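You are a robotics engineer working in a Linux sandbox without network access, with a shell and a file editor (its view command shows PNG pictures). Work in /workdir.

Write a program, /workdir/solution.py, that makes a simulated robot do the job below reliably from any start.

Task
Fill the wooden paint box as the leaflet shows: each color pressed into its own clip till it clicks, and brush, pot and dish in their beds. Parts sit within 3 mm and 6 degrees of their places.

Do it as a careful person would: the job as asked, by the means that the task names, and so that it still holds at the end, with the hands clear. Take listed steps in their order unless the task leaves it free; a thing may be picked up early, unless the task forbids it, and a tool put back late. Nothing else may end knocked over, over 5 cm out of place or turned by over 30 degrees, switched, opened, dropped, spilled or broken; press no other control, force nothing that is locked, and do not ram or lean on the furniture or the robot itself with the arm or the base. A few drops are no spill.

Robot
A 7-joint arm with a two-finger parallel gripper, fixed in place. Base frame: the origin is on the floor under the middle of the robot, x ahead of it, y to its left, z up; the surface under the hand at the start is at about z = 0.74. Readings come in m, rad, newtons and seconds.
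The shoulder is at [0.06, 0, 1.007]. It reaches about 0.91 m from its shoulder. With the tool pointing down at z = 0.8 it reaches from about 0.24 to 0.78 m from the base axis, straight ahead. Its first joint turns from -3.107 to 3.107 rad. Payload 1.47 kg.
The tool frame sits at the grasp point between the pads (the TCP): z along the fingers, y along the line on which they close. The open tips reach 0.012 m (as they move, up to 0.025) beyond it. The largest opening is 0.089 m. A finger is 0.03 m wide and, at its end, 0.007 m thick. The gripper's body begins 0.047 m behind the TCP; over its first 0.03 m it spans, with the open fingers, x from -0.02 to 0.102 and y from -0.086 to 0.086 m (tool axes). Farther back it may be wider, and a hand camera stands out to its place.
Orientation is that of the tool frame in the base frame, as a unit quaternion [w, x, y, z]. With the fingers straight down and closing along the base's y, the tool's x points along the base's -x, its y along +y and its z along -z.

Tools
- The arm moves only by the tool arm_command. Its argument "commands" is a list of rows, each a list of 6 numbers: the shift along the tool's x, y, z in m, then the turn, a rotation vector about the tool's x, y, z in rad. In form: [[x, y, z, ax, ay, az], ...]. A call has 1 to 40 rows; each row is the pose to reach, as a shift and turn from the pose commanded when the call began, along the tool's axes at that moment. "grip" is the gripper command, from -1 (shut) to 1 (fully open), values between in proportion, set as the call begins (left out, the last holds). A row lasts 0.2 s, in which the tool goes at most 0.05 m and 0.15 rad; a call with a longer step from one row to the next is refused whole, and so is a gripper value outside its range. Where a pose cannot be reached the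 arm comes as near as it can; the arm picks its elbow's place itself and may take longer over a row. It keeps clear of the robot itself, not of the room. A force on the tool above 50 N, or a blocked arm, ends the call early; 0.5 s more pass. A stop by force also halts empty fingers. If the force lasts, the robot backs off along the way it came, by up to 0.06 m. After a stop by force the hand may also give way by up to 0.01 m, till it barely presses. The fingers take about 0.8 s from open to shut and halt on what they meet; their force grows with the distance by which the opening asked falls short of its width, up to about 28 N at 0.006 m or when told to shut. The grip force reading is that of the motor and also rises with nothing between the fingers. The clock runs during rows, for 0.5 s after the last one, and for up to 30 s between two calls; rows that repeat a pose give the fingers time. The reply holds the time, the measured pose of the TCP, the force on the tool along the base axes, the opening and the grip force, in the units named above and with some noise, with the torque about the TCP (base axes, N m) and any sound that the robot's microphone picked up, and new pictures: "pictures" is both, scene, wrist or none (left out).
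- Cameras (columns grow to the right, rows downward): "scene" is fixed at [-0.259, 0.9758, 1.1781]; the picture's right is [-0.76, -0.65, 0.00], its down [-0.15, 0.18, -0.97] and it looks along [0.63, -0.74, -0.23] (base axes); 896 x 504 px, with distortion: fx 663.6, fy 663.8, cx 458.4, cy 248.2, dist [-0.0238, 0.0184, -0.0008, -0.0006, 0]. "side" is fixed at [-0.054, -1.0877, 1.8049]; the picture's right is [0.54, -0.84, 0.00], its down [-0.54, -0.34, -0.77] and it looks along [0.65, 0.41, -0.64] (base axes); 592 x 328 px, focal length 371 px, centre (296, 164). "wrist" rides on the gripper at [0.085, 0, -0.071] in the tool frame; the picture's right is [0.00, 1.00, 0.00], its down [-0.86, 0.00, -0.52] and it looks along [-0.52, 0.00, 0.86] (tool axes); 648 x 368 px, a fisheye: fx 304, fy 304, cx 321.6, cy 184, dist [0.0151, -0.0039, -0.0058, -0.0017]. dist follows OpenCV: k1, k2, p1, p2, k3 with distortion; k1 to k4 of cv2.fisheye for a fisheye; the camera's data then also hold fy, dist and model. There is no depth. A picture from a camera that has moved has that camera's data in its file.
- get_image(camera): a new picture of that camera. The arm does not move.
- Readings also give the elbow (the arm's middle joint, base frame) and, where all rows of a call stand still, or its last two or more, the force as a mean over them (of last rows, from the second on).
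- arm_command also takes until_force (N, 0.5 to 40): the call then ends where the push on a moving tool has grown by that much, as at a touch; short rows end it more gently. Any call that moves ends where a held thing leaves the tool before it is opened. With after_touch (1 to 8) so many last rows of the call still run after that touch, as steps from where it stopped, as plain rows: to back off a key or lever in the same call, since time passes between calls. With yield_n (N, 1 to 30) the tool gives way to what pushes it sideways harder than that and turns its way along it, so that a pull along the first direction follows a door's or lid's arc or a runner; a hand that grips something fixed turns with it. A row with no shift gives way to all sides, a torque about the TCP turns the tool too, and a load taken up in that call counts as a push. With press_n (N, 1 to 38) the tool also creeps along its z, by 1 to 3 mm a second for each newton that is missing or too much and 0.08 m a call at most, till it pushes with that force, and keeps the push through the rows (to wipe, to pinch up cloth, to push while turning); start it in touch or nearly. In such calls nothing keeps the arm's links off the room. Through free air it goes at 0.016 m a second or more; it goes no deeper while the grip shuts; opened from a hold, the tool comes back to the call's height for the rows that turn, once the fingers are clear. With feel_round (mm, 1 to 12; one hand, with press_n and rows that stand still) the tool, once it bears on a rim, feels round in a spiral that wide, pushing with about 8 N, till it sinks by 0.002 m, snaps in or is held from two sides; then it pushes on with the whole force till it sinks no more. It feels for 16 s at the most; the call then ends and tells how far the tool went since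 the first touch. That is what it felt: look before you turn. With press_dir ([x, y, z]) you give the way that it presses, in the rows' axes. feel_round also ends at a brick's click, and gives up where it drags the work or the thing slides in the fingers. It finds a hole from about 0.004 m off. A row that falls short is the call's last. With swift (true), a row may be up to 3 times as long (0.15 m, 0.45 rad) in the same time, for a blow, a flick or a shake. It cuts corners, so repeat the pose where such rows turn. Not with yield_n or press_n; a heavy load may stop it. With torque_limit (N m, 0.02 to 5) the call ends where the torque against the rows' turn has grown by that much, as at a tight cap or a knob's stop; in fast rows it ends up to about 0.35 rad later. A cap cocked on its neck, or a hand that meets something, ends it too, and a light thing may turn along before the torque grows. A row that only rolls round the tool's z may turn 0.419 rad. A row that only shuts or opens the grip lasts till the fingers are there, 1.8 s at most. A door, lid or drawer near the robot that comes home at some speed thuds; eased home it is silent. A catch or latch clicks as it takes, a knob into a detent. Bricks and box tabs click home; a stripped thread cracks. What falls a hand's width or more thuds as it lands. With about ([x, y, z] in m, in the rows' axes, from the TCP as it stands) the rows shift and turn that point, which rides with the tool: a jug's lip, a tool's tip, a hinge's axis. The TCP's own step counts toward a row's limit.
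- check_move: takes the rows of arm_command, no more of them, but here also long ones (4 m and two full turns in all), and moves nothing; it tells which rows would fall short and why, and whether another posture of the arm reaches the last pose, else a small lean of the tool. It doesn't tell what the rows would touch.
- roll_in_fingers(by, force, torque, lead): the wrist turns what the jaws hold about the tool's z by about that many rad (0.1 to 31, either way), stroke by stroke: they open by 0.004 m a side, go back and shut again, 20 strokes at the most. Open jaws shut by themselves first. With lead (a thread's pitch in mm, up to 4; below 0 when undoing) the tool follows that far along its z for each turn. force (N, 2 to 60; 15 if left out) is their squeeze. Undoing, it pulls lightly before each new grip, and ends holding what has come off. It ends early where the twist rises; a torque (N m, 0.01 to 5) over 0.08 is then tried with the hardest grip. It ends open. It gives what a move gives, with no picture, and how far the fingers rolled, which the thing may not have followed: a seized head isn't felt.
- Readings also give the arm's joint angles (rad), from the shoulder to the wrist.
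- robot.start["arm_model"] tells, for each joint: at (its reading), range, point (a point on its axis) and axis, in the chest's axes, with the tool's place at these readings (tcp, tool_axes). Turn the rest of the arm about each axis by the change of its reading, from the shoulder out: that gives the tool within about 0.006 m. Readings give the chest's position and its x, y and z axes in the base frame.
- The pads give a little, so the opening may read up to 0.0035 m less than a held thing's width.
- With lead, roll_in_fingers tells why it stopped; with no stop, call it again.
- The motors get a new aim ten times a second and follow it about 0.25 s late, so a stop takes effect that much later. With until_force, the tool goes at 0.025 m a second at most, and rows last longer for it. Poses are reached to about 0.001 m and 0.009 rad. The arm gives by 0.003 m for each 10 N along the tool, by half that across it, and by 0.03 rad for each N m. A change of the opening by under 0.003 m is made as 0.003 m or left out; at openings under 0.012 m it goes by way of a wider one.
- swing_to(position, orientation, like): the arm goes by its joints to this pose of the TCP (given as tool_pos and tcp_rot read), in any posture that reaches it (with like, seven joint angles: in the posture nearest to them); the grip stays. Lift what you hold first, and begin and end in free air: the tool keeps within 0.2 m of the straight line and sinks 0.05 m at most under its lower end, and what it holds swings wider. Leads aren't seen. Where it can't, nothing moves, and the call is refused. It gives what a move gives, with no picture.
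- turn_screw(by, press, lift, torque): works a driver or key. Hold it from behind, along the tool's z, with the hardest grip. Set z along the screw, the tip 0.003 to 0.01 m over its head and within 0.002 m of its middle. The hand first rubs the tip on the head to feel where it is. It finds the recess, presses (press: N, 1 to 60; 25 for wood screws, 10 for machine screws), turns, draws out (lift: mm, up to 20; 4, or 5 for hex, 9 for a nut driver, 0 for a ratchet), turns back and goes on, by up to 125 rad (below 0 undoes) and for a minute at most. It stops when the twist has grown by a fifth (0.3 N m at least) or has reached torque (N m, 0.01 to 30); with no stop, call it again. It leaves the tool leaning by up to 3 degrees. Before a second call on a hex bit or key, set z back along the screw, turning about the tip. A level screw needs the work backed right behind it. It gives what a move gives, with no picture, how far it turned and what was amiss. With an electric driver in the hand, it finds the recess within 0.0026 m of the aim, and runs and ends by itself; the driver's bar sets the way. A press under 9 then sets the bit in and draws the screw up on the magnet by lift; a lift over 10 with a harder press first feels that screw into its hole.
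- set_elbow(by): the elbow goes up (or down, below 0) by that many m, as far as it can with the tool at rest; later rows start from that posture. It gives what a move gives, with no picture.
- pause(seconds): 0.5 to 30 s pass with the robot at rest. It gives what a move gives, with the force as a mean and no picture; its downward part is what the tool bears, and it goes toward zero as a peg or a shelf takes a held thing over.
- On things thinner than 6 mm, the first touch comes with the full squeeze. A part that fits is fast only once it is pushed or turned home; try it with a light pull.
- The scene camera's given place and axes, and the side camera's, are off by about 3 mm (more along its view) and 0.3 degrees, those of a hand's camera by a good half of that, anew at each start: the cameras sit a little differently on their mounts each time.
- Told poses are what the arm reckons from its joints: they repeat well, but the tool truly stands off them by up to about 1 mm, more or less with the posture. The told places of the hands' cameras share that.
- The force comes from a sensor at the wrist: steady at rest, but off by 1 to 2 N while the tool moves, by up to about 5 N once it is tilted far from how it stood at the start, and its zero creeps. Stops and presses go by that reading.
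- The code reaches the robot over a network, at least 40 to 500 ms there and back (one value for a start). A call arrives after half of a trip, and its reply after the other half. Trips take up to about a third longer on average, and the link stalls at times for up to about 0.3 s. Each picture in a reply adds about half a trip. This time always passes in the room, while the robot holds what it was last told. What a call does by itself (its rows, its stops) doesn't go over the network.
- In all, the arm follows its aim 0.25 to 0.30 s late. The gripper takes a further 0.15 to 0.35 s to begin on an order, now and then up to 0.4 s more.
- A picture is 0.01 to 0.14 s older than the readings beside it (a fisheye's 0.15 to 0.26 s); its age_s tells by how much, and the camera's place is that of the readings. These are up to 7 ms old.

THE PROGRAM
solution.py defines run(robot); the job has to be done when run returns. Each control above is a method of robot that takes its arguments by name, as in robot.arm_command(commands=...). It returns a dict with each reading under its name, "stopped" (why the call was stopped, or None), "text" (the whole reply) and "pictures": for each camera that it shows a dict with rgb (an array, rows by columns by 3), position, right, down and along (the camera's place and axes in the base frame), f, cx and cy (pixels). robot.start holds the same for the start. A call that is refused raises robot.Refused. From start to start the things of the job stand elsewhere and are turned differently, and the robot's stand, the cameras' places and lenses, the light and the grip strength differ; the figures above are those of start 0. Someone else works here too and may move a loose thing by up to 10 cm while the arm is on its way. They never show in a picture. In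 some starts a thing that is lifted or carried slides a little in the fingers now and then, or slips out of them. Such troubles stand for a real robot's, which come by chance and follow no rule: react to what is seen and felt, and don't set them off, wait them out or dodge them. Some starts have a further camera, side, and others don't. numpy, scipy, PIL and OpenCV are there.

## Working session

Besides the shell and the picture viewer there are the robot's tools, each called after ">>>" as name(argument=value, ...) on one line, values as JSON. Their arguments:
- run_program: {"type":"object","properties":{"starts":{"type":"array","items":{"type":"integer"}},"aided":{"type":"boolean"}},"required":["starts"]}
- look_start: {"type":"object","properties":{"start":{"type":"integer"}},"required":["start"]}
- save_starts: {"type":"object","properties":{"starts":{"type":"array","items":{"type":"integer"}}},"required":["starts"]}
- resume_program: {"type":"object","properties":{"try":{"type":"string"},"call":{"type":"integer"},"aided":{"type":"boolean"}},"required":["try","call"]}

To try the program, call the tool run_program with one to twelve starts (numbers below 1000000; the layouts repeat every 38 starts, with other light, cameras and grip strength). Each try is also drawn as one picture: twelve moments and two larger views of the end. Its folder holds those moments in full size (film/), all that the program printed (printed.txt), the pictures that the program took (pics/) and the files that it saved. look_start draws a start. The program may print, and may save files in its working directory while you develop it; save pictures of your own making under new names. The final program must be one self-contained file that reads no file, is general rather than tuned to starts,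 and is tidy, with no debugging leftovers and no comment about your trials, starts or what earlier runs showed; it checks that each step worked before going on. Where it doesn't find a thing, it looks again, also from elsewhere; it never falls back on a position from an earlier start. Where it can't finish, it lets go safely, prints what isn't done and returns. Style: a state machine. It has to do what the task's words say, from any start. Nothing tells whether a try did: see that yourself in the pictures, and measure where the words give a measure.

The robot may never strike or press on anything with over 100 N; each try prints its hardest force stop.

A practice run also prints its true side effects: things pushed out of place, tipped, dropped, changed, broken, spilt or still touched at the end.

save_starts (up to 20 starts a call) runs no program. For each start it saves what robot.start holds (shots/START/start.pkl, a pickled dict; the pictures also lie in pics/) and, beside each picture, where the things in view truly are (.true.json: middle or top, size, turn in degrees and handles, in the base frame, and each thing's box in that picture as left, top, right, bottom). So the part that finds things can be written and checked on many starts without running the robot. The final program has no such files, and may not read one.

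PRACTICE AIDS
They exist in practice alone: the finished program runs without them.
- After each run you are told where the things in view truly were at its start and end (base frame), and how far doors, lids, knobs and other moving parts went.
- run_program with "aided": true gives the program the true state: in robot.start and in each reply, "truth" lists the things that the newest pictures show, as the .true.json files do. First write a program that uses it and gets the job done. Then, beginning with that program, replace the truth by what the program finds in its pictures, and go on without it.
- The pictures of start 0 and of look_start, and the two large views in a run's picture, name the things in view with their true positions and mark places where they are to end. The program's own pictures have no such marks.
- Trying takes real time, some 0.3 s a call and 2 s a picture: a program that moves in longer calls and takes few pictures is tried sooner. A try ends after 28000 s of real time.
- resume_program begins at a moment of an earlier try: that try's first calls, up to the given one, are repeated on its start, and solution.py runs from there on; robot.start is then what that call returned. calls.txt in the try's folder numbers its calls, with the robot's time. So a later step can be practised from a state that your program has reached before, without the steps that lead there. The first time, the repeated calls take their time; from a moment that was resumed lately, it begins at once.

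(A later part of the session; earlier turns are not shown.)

```bash
cd /workdir && cat src/d2_sight.py src/d3_things.py
```

```text
# ---------------------------------------------------------------- finding the box and the mat

def overhead_grid(frame, half, step):
    """A level grid of points round a frame's origin, with rows along its x axis."""
    xs, ys = (np.arange(-round(size / step), round(size / step) + 1) * step for size in half)
    return apply(frame, np.stack(np.broadcast_arrays(*np.meshgrid(xs, ys), 0.0), axis=-1))


def match_rectangle(views, height, cue, half, border, step=0.004):
    """The level rectangle inside which a cue stands out most against its border, with its y axis pointing away."""
    grid = overhead_grid(make_pose((0.55, 0, height)), (0.5, 0.85), step)
    pixels = [view.project(grid) for view in views]
    seen = np.array([view.sees(place) for view, place in zip(views, pixels)])
    colors = np.array([view.colors(place) for view, place in zip(views, pixels)])
    strength = np.sum(seen * (cues_of(colors) @ cue), axis=0) / np.maximum(seen.sum(axis=0), 1)
    strength = np.where(seen.any(axis=0), strength, strength[seen.any(axis=0)].mean())
    best = (-np.inf, None)
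    for heading in np.radians(np.arange(-180, 0, 3)):
        local = np.abs(overhead_grid(make_pose(axes=turn(-heading * UP)), [np.hypot(*half) + 2 * border] * 2, step))
        beyond = (local[..., :2] - half).max(axis=-1)
        inside, outside = beyond < 0, (beyond >= 0) & (beyond < border)
        response = cv2.filter2D(strength, -1, inside / inside.sum() - outside / outside.sum())
        if response.max() > best[0]:
            best = (response.max(), make_pose(grid.reshape(-1, 3)[response.argmax()], turn(heading * UP)))
    return best[1]


def find_box(view, mat_height):
    """The box's pose from one picture, or None."""
    box = match_rectangle([view], mat_height + CLIP_TOP, WHITE, BOX_HALF - BOX_WALL, BOX_WALL)
    box = refine([view], shifted(box, -CLIP_TOP * UP), OUTLINES["box"], FLAT, (8, 5, 3, 2))
    return box if quality([view], box, OUTLINES["box"]) > 0.45 else None


def find_mat(views, mat_height):
    mat = match_rectangle(views, mat_height, PURPLE, MAT_HALF, 0.03)
    return refine(views, mat, OUTLINES["mat"], FLAT, (10, 6, 3))


def balance(view, box):
    """Sets the camera's gains so that the floor of the box looks white."""
    pixels = view.project(overhead_grid(shifted(box, BOX_FLOOR * UP), BOX_HALF - 0.015, 0.004))
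    white = np.median(view.colors(pixels)[view.sees(pixels)], axis=0)
    view.camera.gains = view.camera.gains * white.mean() / white


def calibrate(views, box):
    """Corrects the camera's mount so that all views agree on a box whose height is known. Returns the box."""
    def place(values, view):
        return view.pose @ np.linalg.inv(nudged(np.eye(4), values[6:])) @ np.linalg.inv(view.pose) @ nudged(box, values)

    values = adjust(place, FLAT + (0.002,) * 3 + (0.004,) * 3, views, OUTLINES["box"], (10, 6, 3, 2, 2))
    views[0].camera.mount = views[0].camera.mount @ nudged(np.eye(4), values[6:])
    return nudged(box, values)


# ---------------------------------------------------------------- finding the loose things

def chroma(colors):
    logs = np.log(colors + 12)
    return logs[..., (0, 2)] - logs[..., 1:2]


def oddness(views, world, grid):
    """For each point of a level grid, how unlike the mat and the table it looks in the views that show it best."""
    total, weights = np.zeros((2,) + grid.shape[:2])
    surfaces = (world.on_mat(grid, 0.01) & ~world.in_box(grid, -0.01), ~world.on_mat(grid, -0.01))
    for view in views:
        pixels = view.project(grid)
        steepness = unit(view.position - grid)[..., 2]
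        seen = view.sees(pixels) & (steepness > 0.6)
        tints = chroma(cv2.GaussianBlur(view.colors(pixels), (0, 0), 1.0))
        unlike = np.full(grid.shape[:2], 8.0)
        for surface in surfaces:
            plain = tints[seen & surface]
            if len(plain) > 300:
                usual = np.median(plain, axis=0)
                distances = np.linalg.norm(plain - usual, axis=1)
                scatter = np.cov(plain[distances < np.percentile(distances, 85)].T) + np.eye(2) * 0.015 ** 2
                unlike = np.minimum(unlike, np.linalg.norm((tints - usual) @ np.linalg.cholesky(np.linalg.inv(scatter)), axis=-1))
        total += seen * steepness ** 10 * unlike
        weights += seen * steepness ** 10
    return total / (weights + 1e-9)


def spots(views, world, half):
    """Places round the box where something lies."""
    grid = overhead_grid(world.mat @ make_pose((0, -0.1, 0.011)), half, 0.002)
    return blobs(grid, (oddness(views, world, grid) > 4.5) & ~world.in_box(grid, -0.004) & ~world.by_leaflet(grid))


def changes(before, after, world):
    """Places in the box that look different in two pictures, each given with the box's pose at its time."""
    local = overhead_grid(make_pose(BOX_HEIGHT * UP), BOX_HALF, 0.002)
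    logs, seen = [], True
    for view, box in (before, after):
        pixels = view.project(apply(box, local))
        logs.append(np.log(view.colors(pixels) + 12))
        seen = seen & view.sees(pixels)
    difference = logs[1] - logs[0]
    difference = np.abs(difference - np.median(difference[seen], axis=0)).max(axis=-1)
    return blobs(apply(world.box, local), seen & (difference > 0.1))


def blobs(grid, odd):
    """The middles of the patches in a mask over a grid, the plainest first."""
    crowd, found = cv2.GaussianBlur(odd.astype(np.float32), (0, 0), 4), []
    while crowd.max() > 0.4 and len(found) < 45:
        row, column = np.unravel_index(crowd.argmax(), crowd.shape)
        found.append(grid[row, column])
        cv2.circle(crowd, (int(column), int(row)), 11, 0, -1)
    return found


def resting_ways(world, look, near):
    """The ways in which a pan, the dish or the pot may lie near a place, as (axes, heights of what it lies on)."""
    def spun(axes, span):
        return [turn(np.radians(heading) * UP) @ axes for heading in range(0, span, 12)]

    size = HALF_SIZES[kind_of(look)].max() + 0.006
    on_side, on_end = turn((0, np.pi / 2, 0)), turn((np.pi / 2, 0, 0))
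    if look in ("dish", "pot"):
        upright, fallen = [np.eye(3)], spun(on_side, 360)
    else:
        span = 180 if look == "blank" else 360
        upright, fallen = spun(np.eye(3), 180), spun(on_side, span) + spun(on_end, span)
    levels = world.levels_near(near, size / 2)
    ways = [(axes, levels) for axes in upright + fallen]
    for lean, levels in world.leans_near(near, size):
        ways += [(turn(lean) @ axes, levels) for axes in upright]
    return ways


def search(views, look, near, radius, ways):
    """The thing near a place, lying in about one of these ways, whose outline fits the pictures best."""
    outline, kind = OUTLINES[look], kind_of(look)
    offsets = overhead_grid(np.eye(4), (radius, radius), 0.0018).reshape(-1, 3)
    offsets = offsets[np.linalg.norm(offsets, axis=1) < radius + 0.001]
    guesses = []
    for axes, levels in ways:
        pose = make_pose(near + height_of(kind, axes) * UP, axes)
        shifts = np.vstack([offsets + (height - near[2]) * UP for height in levels])
        merits = merit(*support(views, pose, outline[::2], shifts, 1.3))
        guesses.append((merits.max(), shifted(pose, shifts[merits.argmax()])))
    guesses.sort(key=lambda guess: -guess[0])
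    return best_of(views, [fitted(views, look, pose) for _, pose in guesses[:5]])


def fitted(views, look, pose, reaches=(4, 3, 2, 2)):
    """Refines a guess. One picture alone says too little about height and lean to change them much."""
    spreads = FREE if len(views) > 1 else FLAT if np.abs(pose[2, :3]).max() > 0.999 else LEANING
    return Thing(look, refine(views, pose, OUTLINES[look], spreads, reaches))


def best_of(views, things):
    return max(things, key=lambda thing: merit(*support(views, thing.pose, OUTLINES[thing.look]))[0])


def read_tint(views, pan):
    """The tint of a pan's paint, or None where no picture shows the paint."""
    middle, normal = apply(pan.pose, PAINT_HALF[None] * UP)[0], pan.pose[:3, 2]
    tints = []
    for view in views:
        paint = view.project(overhead_grid(shifted(pan.pose, middle - pan.position), (0.005, 0.009), 0.002))
        border = view.project(apply(pan.pose, patch(rectangle(PAINT_HALF + 0.0006, 0.008), WHITE)[:, 0]))
        if (normal @ unit(view.position - middle) > 0.25 and view.sees(paint).all()
                and quality([view], pan.pose, PAINTS[pan.look]) > 0.35):
            color = np.median(view.colors(paint).reshape(-1, 3), axis=0)
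            white = np.percentile(view.colors(border).mean(axis=-1), 70)
            tints.append([*chroma(color), np.log((color.mean() + 12) / (white + 12)) + 0.3 * (1 - normal[2])])
    return np.mean(tints, axis=0) if tints else None


def search_pan(views, world, near, radius):
    """Looks for a pan by its paint, else as a plain block whose paint is white or turned away."""
    pan = search(views, "pan", near, radius, resting_ways(world, "pan", near))
    if quality(views, pan.pose, PAINTS["pan"]) < 0.75:
        block = search(views, "blank", near, radius, resting_ways(world, "blank", near)).pose
        ways = itertools.product(PAINTS, (block, block @ make_pose(axes=turn((0, np.pi, 0)))))
        pan = best_of(views, [pan] + [fitted(views, look, pose, (2, 2)) for look, pose in ways])
    pan.tint = read_tint(views, pan)
    return pan


def search_brush(views, world, near, radius, heading):
    levels = world.levels_near(near, HALF_SIZES["brush"][0])
    ways = [(turn((heading + aside) * UP) @ turn((0, dip, 0)), levels)
            for aside in np.radians(np.arange(-4, 5, 2)) for dip in (0, -0.05, 0.05, -0.1, 0.1)]
    brush = search(views, "brush", near, radius, ways)
    along = brush.pose[:3, 0]
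    across = unit(np.cross(UP, along))
    brush.pose[:3, :3] = np.column_stack([along, across, np.cross(along, across)])
    return brush


def settled(views, world, thing):
    """Where a thing lies flat on the ground, fits it again with that knowledge."""
    ups = thing.pose[:3, :3].T * np.sign(thing.pose[2, :3, None])
    up = ups[np.argmax(ups[:, 2])]
    pose = turned_about(thing.pose, thing.position, swing(up, UP))
    height = world.ground(thing.position) + height_of(thing.kind, pose[:3, :3])
    if angle_between(up, UP) < (0.025 if thing.kind == "brush" else 0.14) and abs(height - pose[2, 3]) < 0.004:
        thing.pose = refine(views, pose, OUTLINES[thing.look], LEVEL, (2, 2))
        thing.pose[2, 3] = height
    return thing


def confirmed(views, world, thing):
    """The thing, if every picture bears it out; else None."""
    shares = [quality([view], thing.pose, OUTLINES[thing.look]) for view in views]
    return settled(views, world, thing) if min(shares) > 0.4 and np.mean(shares) > 0.6 else None


def recognise(views, world, place):
    """The pan, dish or pot that these pictures show near a place, or None."""
    options = [search_pan(views, world, place, 0.01)]
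    if options[0].look == "white" or quality(views, options[0].pose, PAINTS["pan"]) < 0.75:
        options += [search(views, kind, place, 0.02, resting_ways(world, kind, place)) for kind in ("dish", "pot")]
    return confirmed(views, world, best_of(views, options))


def views_of(views, point, size=0.02):
    """The two views that show a place best."""
    showing = [view for view in views if view.sees(view.project(point + circle(size, 0, 8))).all()]
    return sorted(showing, key=lambda view: np.linalg.norm(view.position - point))[:2]


def find_brush(views, world):
    """Finds the brush by its blue handle."""
    handle_half = np.array([(HALF_SIZES["brush"][0] + BRUSH_BAND[0]) / 2, 0.006])
    handle = match_rectangle(views, world.mat_height + 0.008, BLUE, handle_half, 0.01, 0.002)
    headings = heading_of(handle[:3, 0]) + np.array([0, np.pi])
    offset = HALF_SIZES["brush"][0] - handle_half[0]
    for view in views_of(views, handle[:3, 3], 0.03):
        ways = [search_brush([view], world, handle[:3, 3] + offset * level(heading), 0.012, heading) for heading in headings]
        brush = confirmed([view], world, best_of([view], ways))
        if brush:
            return brush
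    return None


def discover(views, world, places):
    """Adds the plainly colored pans at these places to the world; other unexplained places become doubts."""
    for place in places:
        if world.explains(place, 0.008) or any(np.linalg.norm(place - doubt) < 0.03 for doubt in world.doubts):
            continue
        for view in views_of(views, place):
            pan = search([view], "pan", place, 0.01, resting_ways(world, "pan", place))
            pan.tint = read_tint([view], pan)
            if (pan.tint is not None and quality([view], pan.pose, PAINTS["pan"]) > 0.65 and pan.tilt < FALLEN
                    and confirmed([view], world, pan) and not world.explains(pan.position, 0.002)):
                world.loose.append(pan)
                break
        else:
            world.doubts.append(place)
    world.doubts = [doubt for doubt in world.doubts if not world.explains(doubt, 0.008)]


def paint_side(views, pan):
    """Decides which of its two broad faces a fallen pan has its paint on."""
    flipped = pan.pose @ make_pose(axes=turn((0, np.pi, 0)))
    ways = [Thing(look, pose) for look in PAINTS for pose in (pan.pose, flipped)]
    pan = max(ways, key=lambda way: merit(*support(views, way.pose, PAINTS[way.look], slack=0.8))[0])
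    pan.tint = read_tint(views, pan) if pan.look == "pan" else None
    return pan


def held_outline(view, thing, held):
    """Where the picture shows the markings of a thing in the hand, as pixels of its corners."""
    outline = PAINTS.get(thing.look, OUTLINES[thing.look])
    pose = refine([view], view.tool @ held, outline, (0.003, 0.003, 0.003, 0.05, 0.05, 0.05), (7, 4, 2, 2))
    corners = rectangle(np.minimum(HALF_SIZES[thing.kind], 0.04), HALF_SIZES[thing.kind][2])
    return view.project(apply(pose, corners)), quality([view], pose, outline)


def sits_right(views, world, name):
    """Whether the pictures show the named thing in its place, well within 3 mm and 6 degrees."""
    place = world.place_of(name)
    look = "pan" if name in COLORS[1:] else name
    outline = PAINTS.get(look, OUTLINES[look])
    pose = refine(views, place, outline, FLAT, (7, 4, 2, 2))
    askew = 0 if name in ("dish", "pot") else angle_between(pose[:3, 0], place[:3, 0])
    return quality(views, pose, outline) > 0.3 and np.linalg.norm((pose - place)[:3, 3]) < 0.0026 and askew < 0.09
```

```bash
cd /workdir && cat src/d4_grasp.py src/e_arm.py
```

```text
# ---------------------------------------------------------------- planning how to take and set down a thing

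# The plain grasp, with which a thing fits its place: how far the tips reach below its middle, and how far the
# fingers stand aside so that they pass the pan that is already in the next clip.
PLAIN_SINK = {"pan": 0.001, "brush": 0.003, "dish": -0.001, "pot": -0.005}
PLAIN_ASIDE = {"pan": 0.0025, "brush": 0.0, "dish": 0.0, "pot": 0.0}
APPROACH, LEAST_GAP = 0.035, 0.0008


@dataclass
class Grasp:
    """Where the tool closes on a thing, how wide that is, how far the fingers open, and whence they come."""
    tool: np.ndarray
    width: float
    opening: float
    plain: bool

    @property
    def retreat(self):
        closing, along = self.tool[:3, 1], self.tool[:3, 2]
        return APPROACH * unit(unit(UP - closing[2] * closing) - along)


def closing_lines(thing):
    """The directions in which the fingers may close on a thing, with its width there and a cost.

    The brush may also be taken askew, so that it swings into line as the fingers close.
    """
    axes, half = thing.pose[:3, :3], HALF_SIZES[thing.kind]
    if thing.kind == "pan":
        lines = [(axes[:, axis], 2 * half[axis], cost) for axis, cost in ((1, 0), (0, 0.15), (2, 3))]
    elif thing.kind == "brush":
        lines = [(axes @ turn((0, 0, skew)) @ turn((roll, 0, 0))[:, 1], 2 * half[1], abs(roll) + 2.5 * abs(skew))
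                 for roll in (0, -0.12, 0.12, -0.24, 0.24) for skew in np.radians(np.arange(-60, 61, 15))]
    else:
        lines = [(axes @ level(heading), 2 * half[0], 0) for heading in np.radians(np.arange(0, 180, 15))]
    return [(side * line, width, cost + abs(line[2])) for line, width, cost in lines if abs(line[2]) < 0.55
            for side in (1, -1)]


def squared_up(held, kind):
    """A thing's pose in the tool frame once the closing pads have centred and aligned it."""
    pivot = held[:3, 3]
    if kind == "pan":
        face = held[:3, np.argmax(np.abs(held[1, :3]))]
        spin = swing(face, (0, np.sign(face[1]), 0))
    else:
        axis = held[:3, 0 if kind == "brush" else 2]
        spin = swing(axis, axis * (1, 0, 1))
        if kind == "brush":
            pivot = pivot + axis * (axis @ ((0, 0, tip_reach(0)) - pivot))
    return shifted(turned_about(held, pivot, spin), (0, -pivot[1], 0))


def pad_contact(thing, tools, closing, width):
    """For each tool pose, how deep inside the pads' borders the best-held point of a thing's flank lies."""
    half = HALF_SIZES[thing.kind]
    if thing.kind == "pan":
        reach = (half - 0.003) * (np.abs(closing @ thing.pose[:3, :3]) < 0.5)
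    else:
        reach = (half - 0.003) * ((1, 0, 0) if thing.kind == "brush" else (0, 0, 1))
    held = apply(np.linalg.inv(tools) @ thing.pose, np.unique(block_points(-reach, reach, 0.002), axis=0))
    return np.minimum(0.015 - np.abs(held[..., 0]), tip_reach(width) - held[..., 2]).max(axis=-1)


def grasp_choices(thing):
    """Grasps within the arm's reach as (cost, tool pose, width, plain), the cheapest first."""
    is_brush, choices = thing.kind == "brush", []
    offsets = (0, 0.02, -0.02, 0.04, -0.04, 0.058, -0.058) if is_brush else (0, 0.005, -0.005, 0.01, -0.01)
    pitch, raised, offset = np.array(list(itertools.product(
        np.radians(np.arange(-60, 61, 10)), (0, -0.004, 0.002, 0.004, 0.006, 0.009), offsets))).T
    for closing, width, cost in closing_lines(thing):
        square = thing.tilt < 0.14 and cost < 0.1
        along = turn(pitch[:, None] * closing) @ (-thing.pose[:3, 2] if square else unit(closing[2] * closing - UP))
        across = np.cross(closing, along)
        slide = offset[:, None] * (thing.pose[:3, 0] if is_brush else across) + PLAIN_ASIDE[thing.kind] * across
        places = thing.position + slide + (PLAIN_SINK[thing.kind] - raised - tip_reach(width))[:, None] * along
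        tools = make_pose(places, np.stack(np.broadcast_arrays(across, closing, along), axis=-1))
        contact = pad_contact(thing, tools, closing, width)
        plain = square & (pitch == 0) & (raised == 0) & (np.abs(offset) < (0.03 if is_brush else 0.001))
        costs = cost + ~plain + np.abs(pitch) + 10 * np.abs(offset) + 150 * np.maximum(0.006 - contact, 0)
        lowest = apply(tools, fingertip_points(width)[::3])[..., 2].min(axis=-1)
        foot = thing.position[2] - height_of(thing.kind, thing.pose[:3, :3]) - MAT_THICKNESS
        for k in np.flatnonzero(reachable(tools) & (contact > 0.0018) & (lowest > foot)):
            choices.append((costs[k], tools[k], width, plain[k]))
    return sorted(choices, key=lambda choice: choice[0])


def grasps(world, thing, failed):
    """Yields grasps that keep clear of everything else, the best first. Those like a failed one come late."""
    waiting = []
    for cost, tool, width, plain in grasp_choices(thing):
        while waiting and waiting[0][0] <= cost:
            yield waiting.pop(0)[1]
        twist = lean_and_twist(tool)[1]
        grasp = Grasp(tool, width, width + 0.011, plain)
        cost += 0.03 * abs(twist + np.pi / 2) + 1.5 * sum(alike(tool, other) for other in failed)
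        cost += passage_cost(world, thing, grasp) if abs(twist) < MAX_TWIST else np.inf
        if cost < np.inf:
            waiting = sorted(waiting + [(cost, grasp)], key=lambda pair: pair[0])
    yield from (grasp for _, grasp in waiting)


def alike(tool, other):
    return np.linalg.norm(tool[:3, 3] - other[:3, 3]) < 0.02 and np.abs(tool - other)[:3, :3].max() < 0.3


def passage_cost(world, thing, grasp):
    """What the narrowness of a grasp's way in costs, infinite where it is blocked. Fits the opening to the room."""
    others, cost, span = world.obstacles(without=thing), 0.0, grasp.width
    way = [shifted(grasp.tool, share * grasp.retreat) for share in (0, 0.3, 0.6, 1)]
    if not reachable(way[-1]) or clearance(way[:1], fingertip_points(grasp.width), others)[0] < LEAST_GAP:
        return np.inf
    skew = np.arcsin(abs(grasp.tool[:3, 1] @ thing.pose[:3, 0])) if thing.kind == "brush" else 0
    if skew > 0.1:
        span = grasp.width / np.cos(skew) + 0.025 * np.tan(skew)
        swung = grasp.tool @ squared_up(np.linalg.inv(grasp.tool) @ thing.pose, thing.kind)
        ends = [apply(pose, body_points(thing.kind)) for pose in (thing.pose, swung)]
        swept = np.vstack([ends[0] + share * (ends[1] - ends[0]) for share in (0.25, 0.5, 0.75, 1)])
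        if clearance([np.eye(4)], swept, world.furniture() + world.kit(without=thing))[0] < 0.004:
            return np.inf
        cost += 1.5 * (clearance([np.eye(4)], swept, world.rests())[0] < 0)
    for grasp.opening, extra in ((span + 0.011, 0), (span + 0.005, 0.4)):
        gap = min(clearance(way, fingertip_points(opening), others).min() for opening in (grasp.width, grasp.opening))
        blocks = others + [(thing.pose, HALF_SIZES[thing.kind])]
        if gap > LEAST_GAP and clearance(way, hand_points(grasp.opening), blocks).min() > 0.006:
            return cost + extra + 300 * max(0.0028 - gap, 0)
    return np.inf


def release_attitudes(kind, held, width):
    """Tool attitudes over level ground from which a held thing settles upright, or at least nearer to it.

    Each comes with the TCP's height at the first touch. The fingers close along the base's y.
    """
    load = apply(held, body_points(kind))
    upward = held[:3, 2]
    if kind == "brush":
        upright = np.arctan(held[2, 0] / held[0, 0])
        pitches = [upright]
    elif abs(upward[1]) > 0.5:
        pitches = [0.0]
    else:
        upright = np.arctan2(upward[0], -upward[2])
        pitches = [upright - np.sign(upright) * short for short in (0, 0.26, 0.5)]
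        if abs(upright) > 2.0:
            pitches = [upright - np.sign(upright) * (np.pi / 2 + short) for short in (0, 0.2)]
    attitudes = []
    for pitch in pitches:
        axes = pointing_down(0) @ turn((0, pitch, 0))
        thing, tips, hand = (-(points @ axes[2]).min() for points in (load, fingertip_points(width), hand_points(width)))
        if abs(pitch) < 1.15 and tips < thing + 0.003 and hand < thing - 0.012:
            attitudes.append((axes, max(thing, tips)))
    return attitudes


def free_places(world, thing):
    """Level places with room round them, the handiest first."""
    grid = overhead_grid(world.mat @ make_pose((0, -0.08, 0)), (0.44, 0.24), 0.02).reshape(-1, 3)
    size = HALF_SIZES[thing.kind].max()
    blocks = world.furniture() + world.parts(without=thing) + [(make_pose(doubt), np.full(3, 0.02)) for doubt in world.doubts]
    room = np.min([block_distance(grid, *block) for block in blocks], axis=0) - size
    reach = np.linalg.norm((grid - SHOULDER)[:, :2], axis=1)
    even = world.on_mat(grid, size + 0.015) | ~world.on_mat(grid, -size - 0.025)
    costs = (np.linalg.norm(grid - thing.position, axis=1) + 8 * np.maximum(0.05 - room, 0)
             + 2 * np.maximum(np.abs(reach - 0.48) - 0.1, 0))
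    grid[:, 2] = world.ground(grid)
    return [grid[k] for k in np.argsort(costs) if even[k] and room[k] > 0.012 and 0.3 < reach[k] < 0.66]


def plan_set_down(world, thing, held, width, tool):
    """The tool pose at which a held thing, or a finger, touches a free place; or None."""
    load = apply(held, body_points(thing.kind))
    others = world.furniture() + world.parts(without=thing)
    for axes, height in release_attitudes(thing.kind, held, width):
        for place in free_places(world, thing)[:25]:
            goals = []
            for heading in np.radians(np.arange(0, 360, 20)):
                spun = turn(heading * UP) @ axes
                goal = make_pose(place + height * UP - (spun @ held[:3, 3]) * (1, 1, 0), spun)
                twist = lean_and_twist(goal)[1]
                if abs(twist) < MAX_TWIST - 0.4 and reachable(goal):
                    goals.append((0.2 * abs(twist - lean_and_twist(tool)[1]) - spun[:, 2] @ level(azimuth(place)), goal))
            for _, goal in sorted(goals, key=lambda pair: pair[0])[:6]:
                points = (load, fingertip_points(width + 0.012), hand_points(width + 0.012))
                if min(clearance([goal], part, others)[0] for part in points) > 0.015:
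                    return goal
    return None


def plan_grasp(world, thing, failed):
    """A plain grasp, or else one with which the thing can be set down within easy reach of a plain one."""
    for grasp in itertools.islice(grasps(world, thing, failed), 400):
        held = squared_up(np.linalg.inv(grasp.tool) @ thing.pose, thing.kind)
        if grasp.plain or plan_set_down(world, thing, held, grasp.width, grasp.tool) is not None:
            return grasp
    raise Setback("no room to take it")


# ---------------------------------------------------------------- the arm

class Arm:
    """Sends poses to the robot and keeps track of the commanded pose and the latest readings."""

    def __init__(self, robot):
        self.robot, self.camera, self.snaps = robot, Camera(), 0
        self.read(robot.start)
        self.aim = self.tool

    def read(self, reply):
        w, x, y, z = reply["tcp_rot"]
        self.reply, self.opening = reply, reply["finger_gap"]
        self.tool = make_pose(reply["tool_pos"], Rotation.from_quat([x, y, z, w]).as_matrix())
        self.force = np.array(reply.get("mean force", reply["contact_force"]))
        heard = " ".join(line for line in reply["text"].splitlines() if line.startswith("heard"))
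        self.snaps += "snap" in heard or "click" in heard

    def view(self):
        """The picture of the latest reply, or else a new one."""
        pictures = self.reply.get("pictures") or {}
        if "wrist" not in pictures:
            pictures = self.robot.get_image(camera="wrist")["pictures"]
        return View(pictures["wrist"], self.tool, self.opening, self.camera)

    def rows_to(self, poses):
        steps = np.linalg.inv(self.aim) @ np.array(poses)
        return np.hstack([steps[:, :3, 3], rotvec_of(steps[:, :3, :3])]).tolist()

    def send(self, poses, opening=None, picture=False, **options):
        """One call through these poses. Tells whether it ran to its end."""
        if opening is not None:
            options["grip"] = float(np.clip(2 * opening / FULL_OPENING - 1, -1, 1))
        if picture:
            options["pictures"] = "wrist"
        self.read(self.robot.arm_command(commands=self.rows_to(poses), **options))
        self.aim = self.tool if self.reply["stopped"] else poses[-1]
        return not self.reply["stopped"]

    def is_at(self, goal):
        slip = np.linalg.inv(goal) @ self.tool
        return np.linalg.norm(slip[:3, 3]) < 0.004 and np.linalg.norm(rotvec_of(slip[:3, :3])) < 0.03

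    def follow(self, poses, opening=None, picture=False):
        """Goes through free air, in as many calls as it takes, and lets the arm come to rest before a picture."""
        poses = list(poses)
        while poses:
            turns = np.linalg.norm(np.array(self.rows_to(poses[:35]))[:, 3:], axis=1)
            count = int(np.argmax(turns > 2.8)) or len(turns)
            part, poses = poses[:count], poses[count:]
            shoot = picture and not poses
            if not self.send(part + part[-1:] * (5 if shoot else 1), opening, shoot) or not self.is_at(part[-1]):
                self.aim = self.tool
                raise Setback(f"the arm did not get there ({self.reply['stopped'] or 'out of reach'})")
            opening = None

    def correct_to(self, goal):
        """Goes to a near goal from where the tool is measured to be, which makes up for the last move's error."""
        self.aim = self.tool
        self.follow(line_between(self.aim, goal, 0.015))

    def feel(self, goal, force=3.0, step=0.004):
        """Goes straight toward the goal until it touches. Tells whether it touched."""
        start = self.aim[:3, 3]
        count = int(np.clip(np.ceil(np.linalg.norm(goal[:3, 3] - start) / step), 1, 40))
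        poses = [make_pose(position, goal[:3, :3]) for position in np.linspace(start, goal[:3, 3], count + 1)[1:]]
        if self.send(poses, until_force=force):
            return False
        if "force" not in self.reply["stopped"]:
            raise Setback(self.reply["stopped"])
        line = unit(goal[:3, 3] - start)
        self.aim = shifted(goal, line * (line @ (self.tool - goal)[:3, 3]))
        return True

    def push_down(self, force, idle):
        """Bears down with about this force and gives way sideways, so that the work is not dragged along."""
        load = self.force - idle
        step = load * (1, 1, 0) / SIDE_STIFFNESS - max(force - load[2], 1.0) / DOWN_STIFFNESS * UP
        return self.send([shifted(self.aim, step)] * 3)

    def set_opening(self, opening, picture=False):
        self.send([self.aim] * (3 if picture else 1), opening, picture)

    def swing_to(self, goal):
        """Goes by the joints into the plain elbow-up posture."""
        x, y, z, w = Rotation.from_matrix(goal[:3, :3]).as_quat().tolist()
        like = [azimuth(goal[:3, 3]), 0.0, 0.0, 2.0, 0.0, 1.3, -lean_and_twist(goal)[1]]
        self.read(self.robot.swing_to(position=goal[:3, 3].tolist(), orientation=[w, x, y, z],
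                                      like=[float(angle) for angle in like]))
        self.aim = goal if self.is_at(goal) else self.tool
```

```bash
cd /workdir && cat src/f_job.py src/z_dev.py
```

```text
# ---------------------------------------------------------------- the job, as a state machine

HOMES = [make_pose((0.48, aside, 1.05), turn(0.45 * level(-np.pi / 2)) @ pointing_down(0.1)) for aside in (0.08, -0.15, 0.25)]
CARRY_HEIGHT = 0.045
RIM_SEARCH = ((0, 0), (0.0012, 0), (-0.0012, 0), (0, 0.001), (0, -0.001), (0.0022, 0), (-0.0022, 0))
PRESS_FORCES = (7, 13, 19, 24, 29, 34, 38, 42, 45, 47)
MAX_SETBACKS, MAX_GRASPS, MAX_SURVEYS = 4, 12, 4


class Job:
    """Each state is a method that does one step, checks it, and returns the next state."""

    def __init__(self, robot):
        self.arm = Arm(robot)
        self.refused = robot.Refused
        self.world = None
        self.name = self.thing = None
        self.grasp = self.held = self.held_marks = None
        self.box_record = None
        self.snaps_before = 0
        self.failed_grasps, self.given_up = [], []
        self.counts = Counter()

    def run(self):
        state = self.find_the_box
        while state:
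            try:
                state = state()
            except (Setback, self.refused) as trouble:
                print(f"{state.__name__}, {self.name or 'start'}: {trouble}")
                self.counts["setbacks"] += 1
                state = None if state == self.finish else self.recover if self.counts["setbacks"] < MAX_SETBACKS else self.finish
        missing = [name for name in LEAFLET_ORDER if not self.world or name not in self.world.seated]
        print("Not done: " + ", ".join(missing) if missing else "The box is filled.")

    # ---- moving and looking

    @property
    def load(self):
        return None if self.held is None else apply(self.held, body_points(self.thing.kind))

    def go(self, goal, opening=None, picture=False):
        widest = max(self.arm.opening, opening or 0)
        self.arm.follow(self.world.route(self.arm.aim, goal, round(widest, 3), self.load), opening, picture)

    def look(self, target, heading, **options):
        """The view of a target from about this side, in a list; an empty one where the hand cannot go there."""
        tool = self.world.viewpoint(target, heading, **options)
        if tool is None:
            return []
        self.go(tool, FULL_OPENING, picture=True)
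        return [self.arm.view()]

    def look_closely(self, target):
        """Views from two opposite sides, so that the errors of the camera's mount cancel."""
        first = np.pi / 2 if lean_and_twist(self.arm.aim)[1] > 0 else -np.pi / 2
        return [view for side in (first, -first) for view in self.look(target, azimuth(target) + side)]

    def look_at_box(self):
        """Measures where the box stands, from straight above."""
        views = self.look(shifted(self.world.box, BOX_HEIGHT * UP)[:3, 3], heading_of(self.world.box[:3, 1]),
                          distance=0.17, leans=(22, 12, 32))
        self.refit_box(views)
        return views[0], self.world.box

    def refit_box(self, views):
        box = refine(views, self.world.box, OUTLINES["box"], FLAT, (8, 5, 3, 2)) if views else None
        if box is None or min(quality([view], box, OUTLINES["box"]) for view in views) < 0.5:
            raise Setback("the box is not where it was")
        self.world.box = box

    def box_from_home(self, mat_height):
        for home in HOMES:
            self.arm.swing_to(home)
            self.arm.follow([home], FULL_OPENING if self.held is None else None, picture=True)
            view = self.arm.view()
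            box = find_box(view, mat_height)
            if box is not None:
                return view, box
        raise Setback("the box is not in sight")

    def identify(self, views, place):
        """The pan, dish or pot near a place. A fallen pan is also looked at from both of its broad sides."""
        thing = recognise(views, self.world, place) if views else None
        if thing and thing.kind == "pan" and FALLEN < thing.tilt < np.pi - FALLEN:
            if thing.look != "pan" or thing.tint is None:
                facing = heading_of(thing.pose[:3, 2])
                views = views + self.look(thing.position, facing) + self.look(thing.position, facing + np.pi)
                thing = paint_side(views, thing)
        return thing

    def fingertips_over(self, point):
        """The tool pose, lined up with the box, at which the shut fingertips touch this point."""
        return make_pose(point + tip_reach(0) * UP, pointing_down(heading_of(self.world.box[:3, 0])))

    def let_go(self, retreat):
        self.arm.set_opening(self.arm.opening + 0.011)
        self.held = None
        self.arm.follow(line_between(self.arm.aim, shifted(self.arm.aim, retreat), 0.01))

    # ---- getting to know the table

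    def find_the_box(self):
        view, box = self.box_from_home(ROUGH_TABLE_HEIGHT + MAT_THICKNESS)
        balance(view, box)
        self.world = World(box, box @ make_pose((0, MAT_FROM_BOX, 0)))
        floor = self.fingertips_over(self.world.place_of("dish")[:3, 3] - HALF_SIZES["dish"][2] * UP)
        self.go(shifted(floor, 0.04 * UP), 0.0)
        if not self.arm.feel(shifted(floor, -0.02 * UP), step=0.002):
            raise Setback("the floor of the box was not felt")
        box = shifted(box, (self.arm.tool - floor)[2, 3] * UP)
        self.world = World(box, box @ make_pose((0, MAT_FROM_BOX, 0)))
        self.arm.follow([shifted(self.arm.aim, 0.04 * UP)])
        views, along = [view], heading_of(box[:3, 0])
        for place, heading, distance in ((0.02, 0, 0.17), (0, np.pi / 2, 0.2), (0, 2.3, 0.15), (-0.02, np.pi, 0.17)):
            views += self.look(apply(box, np.array([[place, 0, 0.015]]))[0], along + heading, distance=distance)
        self.world.box = calibrate(views, box)
        self.box_record = self.look_at_box()
        return self.survey

    def survey(self):
        """Looks over the whole work area; each further survey for the same thing looks from other places."""
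        world, views = self.world, []
        again = self.counts["surveys", self.name]
        self.counts["surveys", self.name] += 1
        columns = np.array([-0.33, -0.11, 0.11, 0.33]) * (1 + 0.2 * again)
        for row, (depth, leans) in enumerate(((0.06, (25, 15, 35, 45)), (-0.11, (25, 15, 35, 5)), (-0.27, (15, 5, -5)))):
            for column in columns[::-1] if row % 2 else columns:
                target = apply(world.mat, np.array([[column, depth, 0]]))[0]
                views += self.look(target, azimuth(target) + 0.5 * (again % 2), distance=0.26, leans=leans)
        mat = find_mat(views, world.mat_height)
        if quality(views, mat, OUTLINES["mat"]) > 0.4:
            world.mat = mat
        world.loose, world.doubts = [], []
        brush = None if "brush" in world.seated else find_brush(views, world)
        world.loose += [brush] if brush else []
        discover(views, world, spots(views, world, (0.55 + 0.05 * again, 0.32)))
        world.doubts = changes(self.box_record, self.look_at_box(), world) + world.doubts
        return self.clarify

    def clarify(self):
        """Takes a close look at every place where the survey saw something that it could not name."""
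        world, puzzles = self.world, []
        while world.doubts:
            place = world.doubts.pop(int(np.argmin([np.linalg.norm(p - self.arm.tool[:3, 3]) for p in world.doubts])))
            if any(block_distance(place, thing.pose, HALF_SIZES[thing.kind]) < 0.008 for thing in world.loose):
                continue
            views = self.look_closely(place)
            thing = self.identify(views, place)
            if thing is None and views and "brush" not in world.seated and not world.named("brush"):
                thing = find_brush(views, world)
            if thing and all(block_distance(thing.position, *part) > 0.002 for part in world.kit()):
                world.loose.append(thing)
            else:
                puzzles.append(place)
        world.doubts = puzzles
        return self.choose

    # ---- one thing after another

    def choose(self):
        self.name = next((name for name in LEAFLET_ORDER if name not in self.world.seated + self.given_up), None)
        if self.name is None:
            return self.check_all
        self.thing = self.world.named(self.name)
        if self.counts["grasps", self.name] >= MAX_GRASPS or (
                self.thing is None and self.counts["surveys", self.name] >= MAX_SURVEYS):
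            self.given_up.append(self.name)
            return self.choose
        return self.inspect if self.thing else self.survey

    def inspect(self):
        """Measures the chosen thing from close by, and makes sure that it is the right one."""
        world, old = self.world, self.thing
        self.counts["grasps", self.name] += 1
        views = self.look_closely(old.position * (1, 1, 0) + (world.ground(old.position) + 0.008) * UP)
        world.loose.remove(old)
        if old.kind == "brush" and views:
            self.thing = confirmed(views, world, search_brush(views, world, old.position, 0.012, heading_of(old.pose[:3, 0])))
        else:
            self.thing = self.identify(views, old.position)
        if self.thing is None:
            print(f"inspect, {self.name}: it is no longer where it was")
            return self.survey
        world.loose.append(self.thing)
        return self.take if world.named(self.name) is self.thing else self.choose

    def take(self):
        arm, thing = self.arm, self.thing
        self.grasp = grasp = plan_grasp(self.world, thing, self.failed_grasps)
        self.failed_grasps.append(grasp.tool)
        self.go(shifted(grasp.tool, grasp.retreat), grasp.opening, picture=True)
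        view, outline = arm.view(), OUTLINES[thing.look]
        seen = refine([view], thing.pose, outline, FLAT)
        if quality([view], seen, outline) < 0.4 or np.linalg.norm((seen - thing.pose)[:3, 3]) > 0.004:
            self.failed_grasps.pop()
            return self.inspect
        if arm.feel(grasp.tool, force=4.0):
            if np.linalg.norm((arm.tool - grasp.tool)[:3, 3]) > 0.002:
                raise Setback("the fingers met something on the way down")
        elif not arm.is_at(grasp.tool):
            raise Setback("it is out of reach this way")
        arm.set_opening(0.0, picture=True)
        if not grasp.width - 0.004 < arm.opening < grasp.width + (0.002 if grasp.plain else 0.012):
            arm.set_opening(grasp.opening)
            raise Setback("the fingers did not close on it")
        self.held = squared_up(np.linalg.inv(arm.tool) @ thing.pose, thing.kind)
        self.held_marks = held_outline(arm.view(), thing, self.held)[0]
        self.world.loose.remove(thing)
        lowest = apply(arm.tool, self.load)[:, 2].min()
        rise = max(self.world.mat_height + CARRY_HEIGHT - lowest, 0.025)
        arm.follow(line_between(arm.aim, shifted(arm.aim, rise * UP), 0.015))
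        self.failed_grasps.pop()
        return self.carry if grasp.plain else self.set_down

    def seat(self):
        """The tool pose at which the held thing lies in its place."""
        place = self.world.place_of(self.name)
        if self.thing.kind != "brush":
            place = place @ make_pose(axes=turn(heading_of(self.held[0, :3]) * -UP))
        return place @ np.linalg.inv(self.held)

    def carry(self):
        """Brings the thing over its place, and checks that neither it nor the box has shifted."""
        rise = CARRY_HEIGHT - BOX_FLOOR
        self.go(shifted(self.seat(), rise * UP), picture=True)
        view = self.arm.view()
        marks, share = held_outline(view, self.thing, self.held)
        if share < 0.3 or np.linalg.norm(marks - self.held_marks, axis=1).mean() > 1.8:
            print(f"carry, {self.name}: it has shifted in the fingers")
            return self.set_down
        self.refit_box([self.box_record[0], view])
        return self.lay_brush if self.name == "brush" else self.insert

    def insert(self):
        """Lowers the thing into its clip or ring by touch, trying a little to each side if it lands on the rim."""
        arm, seat = self.arm, self.seat()
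        self.snaps_before = arm.snaps
        arm.correct_to(shifted(seat, 0.02 * UP))
        for aside in RIM_SEARCH:
            goal = shifted(seat, self.world.box[:3, :2] @ aside)
            arm.correct_to(shifted(goal, 0.0135 * UP))
            arm.correct_to(shifted(goal, 0.009 * UP))
            arm.aim = arm.tool
            touched = arm.feel(shifted(goal, -0.002 * UP), step=0.002)
            if (arm.tool - goal)[2, 3] < 0.003 or not touched:
                self.let_go(0.025 * UP)
                return self.press if self.thing.kind == "pan" else self.check_one
            arm.follow([shifted(arm.aim, 0.014 * UP)])
        raise Setback("it does not go in")

    def press(self):
        """Presses the pan with the shut fingertips, harder step by step, until the clip clicks."""
        arm, place = self.arm, self.world.place_of(self.name)
        top = self.fingertips_over(apply(place, np.array([[PLAIN_ASIDE["pan"], 0, HALF_SIZES["pan"][2]]]))[0])
        arm.set_opening(0.0)
        arm.correct_to(shifted(top, 0.008 * UP))
        idle = arm.force
        if not arm.feel(shifted(top, -0.003 * UP), step=0.002) or (arm.tool - top)[2, 3] > 0.0035:
            raise Setback("it does not lie in its clip")
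        for force in PRESS_FORCES:
            if arm.snaps > self.snaps_before or not arm.push_down(force, idle):
                break
        arm.send([shifted(top, 0.01 * UP), shifted(top, 0.03 * UP)])
        if arm.snaps == self.snaps_before:
            raise Setback("the clip did not click")
        return self.check_one

    def lay_brush(self):
        """The fingers do not fit between the pans, so they open just above them."""
        arm, seat = self.arm, self.seat()
        rise = self.world.mat_height + BOX_FLOOR + 2 * HALF_SIZES["pan"][2] + 0.001 + tip_reach(0.018) - seat[2, 3]
        arm.correct_to(shifted(seat, (rise + 0.011) * UP))
        arm.correct_to(shifted(seat, (rise + 0.005) * UP))
        arm.aim = arm.tool
        if arm.feel(shifted(seat, rise * UP), step=0.002) and (arm.tool - seat)[2, 3] > rise + 0.003:
            raise Setback("its bed is blocked")
        self.let_go(0.025 * UP)
        return self.check_one

    def check_one(self):
        record = self.look_at_box()
        if not sits_right([record[0]], self.world, self.name):
            raise Setback("it does not sit in its place")
        self.box_record = record
        self.world.seated.append(self.name)
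        return self.choose

    def set_down(self):
        """Stands the held thing upright on a free place, from where it can be taken afresh."""
        arm, thing = self.arm, self.thing
        thing.pose = arm.tool @ self.held
        goal = plan_set_down(self.world, thing, self.held, self.grasp.width, arm.aim)
        if goal is None:
            raise Setback("no free place to set it down")
        self.go(shifted(goal, CARRY_HEIGHT * UP))
        arm.follow([shifted(goal, 0.03 * UP), shifted(goal, 0.018 * UP)])
        arm.feel(shifted(goal, -0.004 * UP), step=0.002)
        thing.pose = arm.tool @ self.held
        self.let_go(APPROACH * unit(UP - goal[:3, 2]))
        self.world.loose.append(thing)
        arm.follow([shifted(arm.aim, 0.02 * UP)])
        return self.inspect

    # ---- troubles, and the end

    def rise(self):
        """Backs straight out of whatever the hand is near, and up."""
        arm = self.arm
        arm.aim = arm.tool
        height = self.world.mat_height + 0.1 - arm.tool[2, 3] if self.world else 0
        if height > 0:
            back = shifted(arm.tool, min(height, 0.03) * unit(UP - arm.tool[:3, 2]))
            inward = -0.03 * level(azimuth(back[:3, 3])) * (np.hypot(*back[:2, 3]) > 0.7)
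            arm.follow(line_between(arm.tool, back, 0.015) + line_between(back, shifted(back, height * UP + inward), 0.03))

    def recover(self):
        if self.held is not None and self.arm.opening < 0.6 * self.grasp.width:
            print(f"{self.name} slipped out of the fingers")
            self.held = None
        self.rise()
        if self.box_record is None:
            return self.find_the_box
        self.go(HOMES[0])
        self.world.box = self.box_from_home(self.world.mat_height)[1]
        return self.survey if self.held is None else self.set_down

    def check_all(self):
        views = [self.look_at_box()[0]]
        for name in list(self.world.seated):
            if not sits_right(views, self.world, name):
                self.world.seated.remove(name)
        done = len(self.world.seated) + len(self.given_up) == len(LEAFLET_ORDER)
        return self.finish if done else self.survey

    def finish(self):
        if self.held is not None and self.arm.opening > 0.6 * self.grasp.width:
            self.arm.aim = self.arm.tool
            for _ in range(4):
                if self.arm.feel(shifted(self.arm.aim, -0.1 * UP)):
                    break
            self.let_go(0.02 * UP)
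        self.rise()
        return None


def run(robot):
    Job(robot).run()


# ---- DEV
import pickle
LOG=[]; PICS=[]
def _log(*a):
    LOG.append(' '.join(str(np.round(x,4).tolist()) if isinstance(x,(np.ndarray,np.floating,float)) else str(x) for x in a))
def _wrap(cls,name):
    f=getattr(cls,name)
    def g(self,*a,**k):
        _log('==',name,self.name,'t',self.arm.reply['time_s'],'call',CALLS[0])
        STATE[0]=name+' '+str(self.name)
        try: return f(self,*a,**k)
        except Exception as e:
            _log('!!',repr(e),self.arm.reply['text'].replace('\n',' / ')[:400]); raise
        finally:
            if name in('inspect','clarify') :
                for t in ([self.thing] if name=='inspect' else self.world.loose):
                    if t: _log('   thing',t.look,t.position,'tilt',round(np.degrees(t.tilt)),t.tint,None if t.tint is None else min(COLORS,key=lambda c:tint_gap(t.tint,c)))
                if name=='clarify': _log('   doubts',np.array(self.world.doubts))
            if name=='take' and self.grasp: _log('   grasp',self.grasp.plain,self.grasp.width,self.grasp.opening,np.degrees(angle_between(self.grasp.tool[:3,2],-UP)).round(),'gap',self.arm.opening,None if self.held is None else self.held[:3,3])
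            if name in('check_one','find_the_box') and self.world: _log('   box',self.world.box[:3,3],np.degrees(heading_of(self.world.box[:3,0])).round(2))
    g.__name__=name; setattr(cls,name,g)
STATE=['']; CALLS=[0]; JOB=[None]
for n in 'find_the_box survey clarify inspect take carry insert press lay_brush check_one set_down recover check_all finish'.split(): _wrap(Job,n)
_read=Arm.read
def read(self,reply):
    _read(self,reply); CALLS[0]+=1
    if STATE[0].split(' ')[0] in('insert','press','lay_brush','set_down','take','find_the_box') or reply.get('stopped'):
        j=JOB[0]; rel=''
        if j and j.world and STATE[0].split(' ')[0] in('insert','lay_brush') and j.held is not None: rel=(((self.tool@j.held)[:3,3]-j.world.place_of(j.name)[:3,3])@j.world.box[:3,:3]*1e3).round(1)
        _log('     ',self.tool[:3,3],rel,'F',self.force.round(1),'gap',self.opening,(reply.get('stopped') or '')[:60],[l for l in reply['text'].splitlines() if l.startswith('heard')] or '')
Arm.read=read
_view=Arm.view
def view(self):
    v=_view(self); p=dict(self.reply['pictures']['wrist']); p['rgb']=cv2.imencode('.png',p['rgb'])[1]
    j=JOB[0]
    PICS.append(dict(state=STATE[0],picture=p,tool=self.tool,opening=self.opening,truth=self.reply.get('truth'),mount=self.camera.mount,gains=self.camera.gains,box=j.world and j.world.box,mat=j.world and j.world.mat,held=j.held,seated=j.world and list(j.world.seated),joints=self.reply['joint angles']))
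    v.index=len(PICS)-1; _log('      pic',v.index)
    return v
Arm.view=view
_ho=held_outline
def held_outline(view,thing,held):
    r=_ho(view,thing,held); j=JOB[0]
    _log('   held q',r[1].round(2),'vs',(r[0]-j.held_marks).mean(0).round(2) if STATE[0].startswith('carry') else (r[0]-view.project(apply(view.tool@held,rectangle(np.minimum(HALF_SIZES[thing.kind],0.04),HALF_SIZES[thing.kind][2])))).mean(0).round(2),np.linalg.norm(r[0]-j.held_marks,axis=1).mean().round(2) if STATE[0].startswith('carry') else '')
    return r
_sr=sits_right
def sits_right(views,world,name):
    place=world.place_of(name); look="pan" if name in COLORS[1:] else name; outline=PAINTS.get(look,OUTLINES[look])
    pose=refine(views,place,outline,FLAT,(7,4,2,2)); r=_sr(views,world,name)
    _log('   sits',name,r,((pose-place)[:3,3]@place[:3,:3]*1e3).round(1),np.degrees(angle_between(pose[:3,0],place[:3,0])).round(1),quality(views,pose,outline).round(2))
    return r
def run(robot):
    import traceback
    JOB[0]=Job(robot)
    try: JOB[0].run()
    except Exception: print(traceback.format_exc()[-900:])
    print('t',JOB[0].arm.reply['time_s'],'pics',len(PICS),'calls',CALLS[0])
    open('log.txt','w').write('\n'.join(LOG)); pickle.dump(PICS,open('pics.pkl','wb'))
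```

```bash
cd /workdir && ls && ls runs && cat rv.py && cat t_sur.py && cat dev_ins.py && cat ins.sh
```

```text
ba.py
base.py
cam.py
clean.py
dev_collect.py
dev_ins.py
dev_lag.py
dv.py
ins.sh
lib.py
m.py
mk.sh
pics
runs
rv.py
shots
solution.py
src
start0
t_box.py
t_close.py
t_dbg.py
t_fit.py
t_geo.py
t_plan.py
t_sur.py
tab.py
truth.py
v
002_start1
004_start0
005_start0
006_start0
007_start0
008_start34
009_start1
009_start10
009_start16
009_start21
009_start25
009_start3
009_start30
009_start37
009_start6
009_start9
010_start25
010_start9
011_start0
012_start0
import pickle,glob,sys
from lib import *
from dv import sheet
def load(run):
    d=glob.glob(f'runs/*{run}*')[0]
    P=pickle.load(open(d+'/pics.pkl','rb'))
    return P
def view(p):
    pic=dict(p['picture']); pic['rgb']=cv2.imdecode(pic['rgb'],cv2.IMREAD_COLOR)
    v=View(pic,p['tool'],p['opening'],Camera(p['mount'],p['gains'])); v.rgb=pic['rgb']; return v
def drawn(v,items,c=None,r=(70,70),k=2,mask=False):
    im=v.rgb.copy()
    if mask: im[v.free==0]//=2; im[v.free==0]+=np.array([60,0,0],np.uint8)
    if c is None: o=np.zeros(2); 
    else:
        c=v.project(np.array(c)).round().astype(int); o=c-r
        im=cv2.copyMakeBorder(im,400,400,400,400,cv2.BORDER_CONSTANT)[o[1]+400:o[1]+400+2*r[1],o[0]+400:o[0]+400+2*r[0]]
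    im=cv2.resize(im,None,fx=k,fy=k,interpolation=cv2.INTER_CUBIC)
    for pose,outline in items:
        _,px,_=v.trace(pose,outline)
        for p in (px-o+0.5)*k-0.5: cv2.circle(im,tuple((p*8).round().astype(int).tolist()),7,(0,255,0),-1,cv2.LINE_AA,3)
    return im
if __name__=='__main__':
    P=load(sys.argv[1]); I=[int(a) for a in sys.argv[2:]]
    sheet([view(P[i]).rgb for i in I],'v/a.png',2 if len(I)<=6 else 3,1 if len(I)<=6 else 0.7)
from t_fit import *
for s in map(int,sys.argv[1:]):
    D,V,W=calibrated(s); off=W.box[:3,3]-np.array(D[1]['truth']['wooden paint box']['centre']); off[2]=0
    sv=[v for v,d in zip(V,D) if d['tag']=='survey']; T=D[9]['truth']
    t0=time.time()
    b=find_brush(sv,W)
    if b: W.loose.append(b)
    t1=time.time()
    S=spots(sv,W,W.mat@make_pose((0,-0.1,0)),(0.55,0.3))
    discover(sv,W,S)
    print(s,'spots',len(S),'things',len(W.loose),'doubts',len(W.doubts),'time',round(t1-t0,1),round(time.time()-t1,1))
    used=[]
    for k in LEAFLET_ORDER:
        th=W.named(k); t=T[tname(k)]
        if th is None: print('   MISSING',k,t['tilt']); continue
        used.append(th)
        e=(th.position-t['centre']-off)*1e3; q=quality(views_of(sv,th.position)[:1],th.pose,OUTLINES[th.look])
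        gap=None if th.tint is None else round(tint_gap(th.tint,k),2)
        if np.abs(e).max()>5 or abs(np.degrees(th.tilt)-t['tilt'])>30 or (gap or 0)>0.3 or k=='brush': print('  ',k,th.look,e.round(1),round(np.degrees(th.tilt)),t['tilt'],'q',round(q,2),gap)
    for th in W.loose:
        if th not in used: print('   EXTRA',th.look,((th.position-W.mat[:3,3])@W.mat[:3,:3]).round(3),round(np.degrees(th.tilt)),th.tint,quality(views_of(sv,th.position)[:1],th.pose,OUTLINES[th.look]).round(2))
    th=W.named('brush')
    if th:
        vs=[v for v,d in zip(V,D) if d['tag']=='close brush']; n=confirmed(vs,W,search_brush(vs,W,th.position,0.01,heading_of(th.pose[:3,0]))); t=T['water brush']
        print('   close brush',None if n is None else (((n.position-t['centre']-off)@n.pose[:3,:3]*1e3).round(1),round(np.degrees(n.tilt),1),round(np.degrees(wrap(heading_of(n.pose[:3,0])-np.radians(t['yaw']))),1),[quality([v],n.pose,OUTLINES['brush']).round(2) for v in vs]))

def run(robot):
    arm=Arm(robot)
    seat=make_pose((0.5646,0.1420,0.7926),pointing_down(np.radians(-89.88)))
    U,Vv=np.array([0,-1.,0]),np.array([1.,0,0])
    def rel(): d=(arm.tool-seat)[:3,3]; return (np.array([d@U,d@Vv,d[2]])*1e3).round(1).tolist()
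    def box():
        r=robot.get_image(camera='scene'); return [(t['centre'],t['yaw']) for t in r.get('truth',[]) if 'box' in t['name']]
    for mode in ('push','round'):
      for du,dv in ((0.9,0),(-1.3,0),(0,1.3),(1.3,-1.3),(-2,0.5)):
        g=shifted(seat,(du*U+dv*Vv)*1e-3)
        arm.follow([shifted(g,0.014*UP)]); arm.follow([shifted(g,0.009*UP)])
        idle=arm.force
        arm.feel(shifted(g,-0.002*UP),step=0.002); out=[mode,(du,dv),rel()]
        t0=arm.reply['time_s']
        if mode=='push':
            for f in (4,7,10):
                arm.push_down(f,idle); out+=[rel(),arm.force.round(1).tolist()]
                if rel()[2]<2.5: break
        else:
            arm.send([arm.aim]*3,press_n=8,feel_round=3); out+=[rel(),arm.force.round(1).tolist(),round(arm.reply['time_s']-t0,1),[l for l in arm.reply['text'].splitlines() if ':' not in l[:16] or l.startswith(('heard','stopped'))]]
            arm.aim=arm.tool
        print(*out,arm.snaps)
        arm.send([shifted(arm.aim,0.006*UP),shifted(arm.aim,0.02*UP)])
      print(box())
awk '/^== insert/{printf "\n%s: ",$3; f=1; next} /^==/{f=0} f&&/stopped in row/{match($0,/\] \[[^]]*\]/); printf "%s ",substr($0,RSTART+2,RLENGTH-2)}' $1/log.txt | sed 's/, /,/g'; echo
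```

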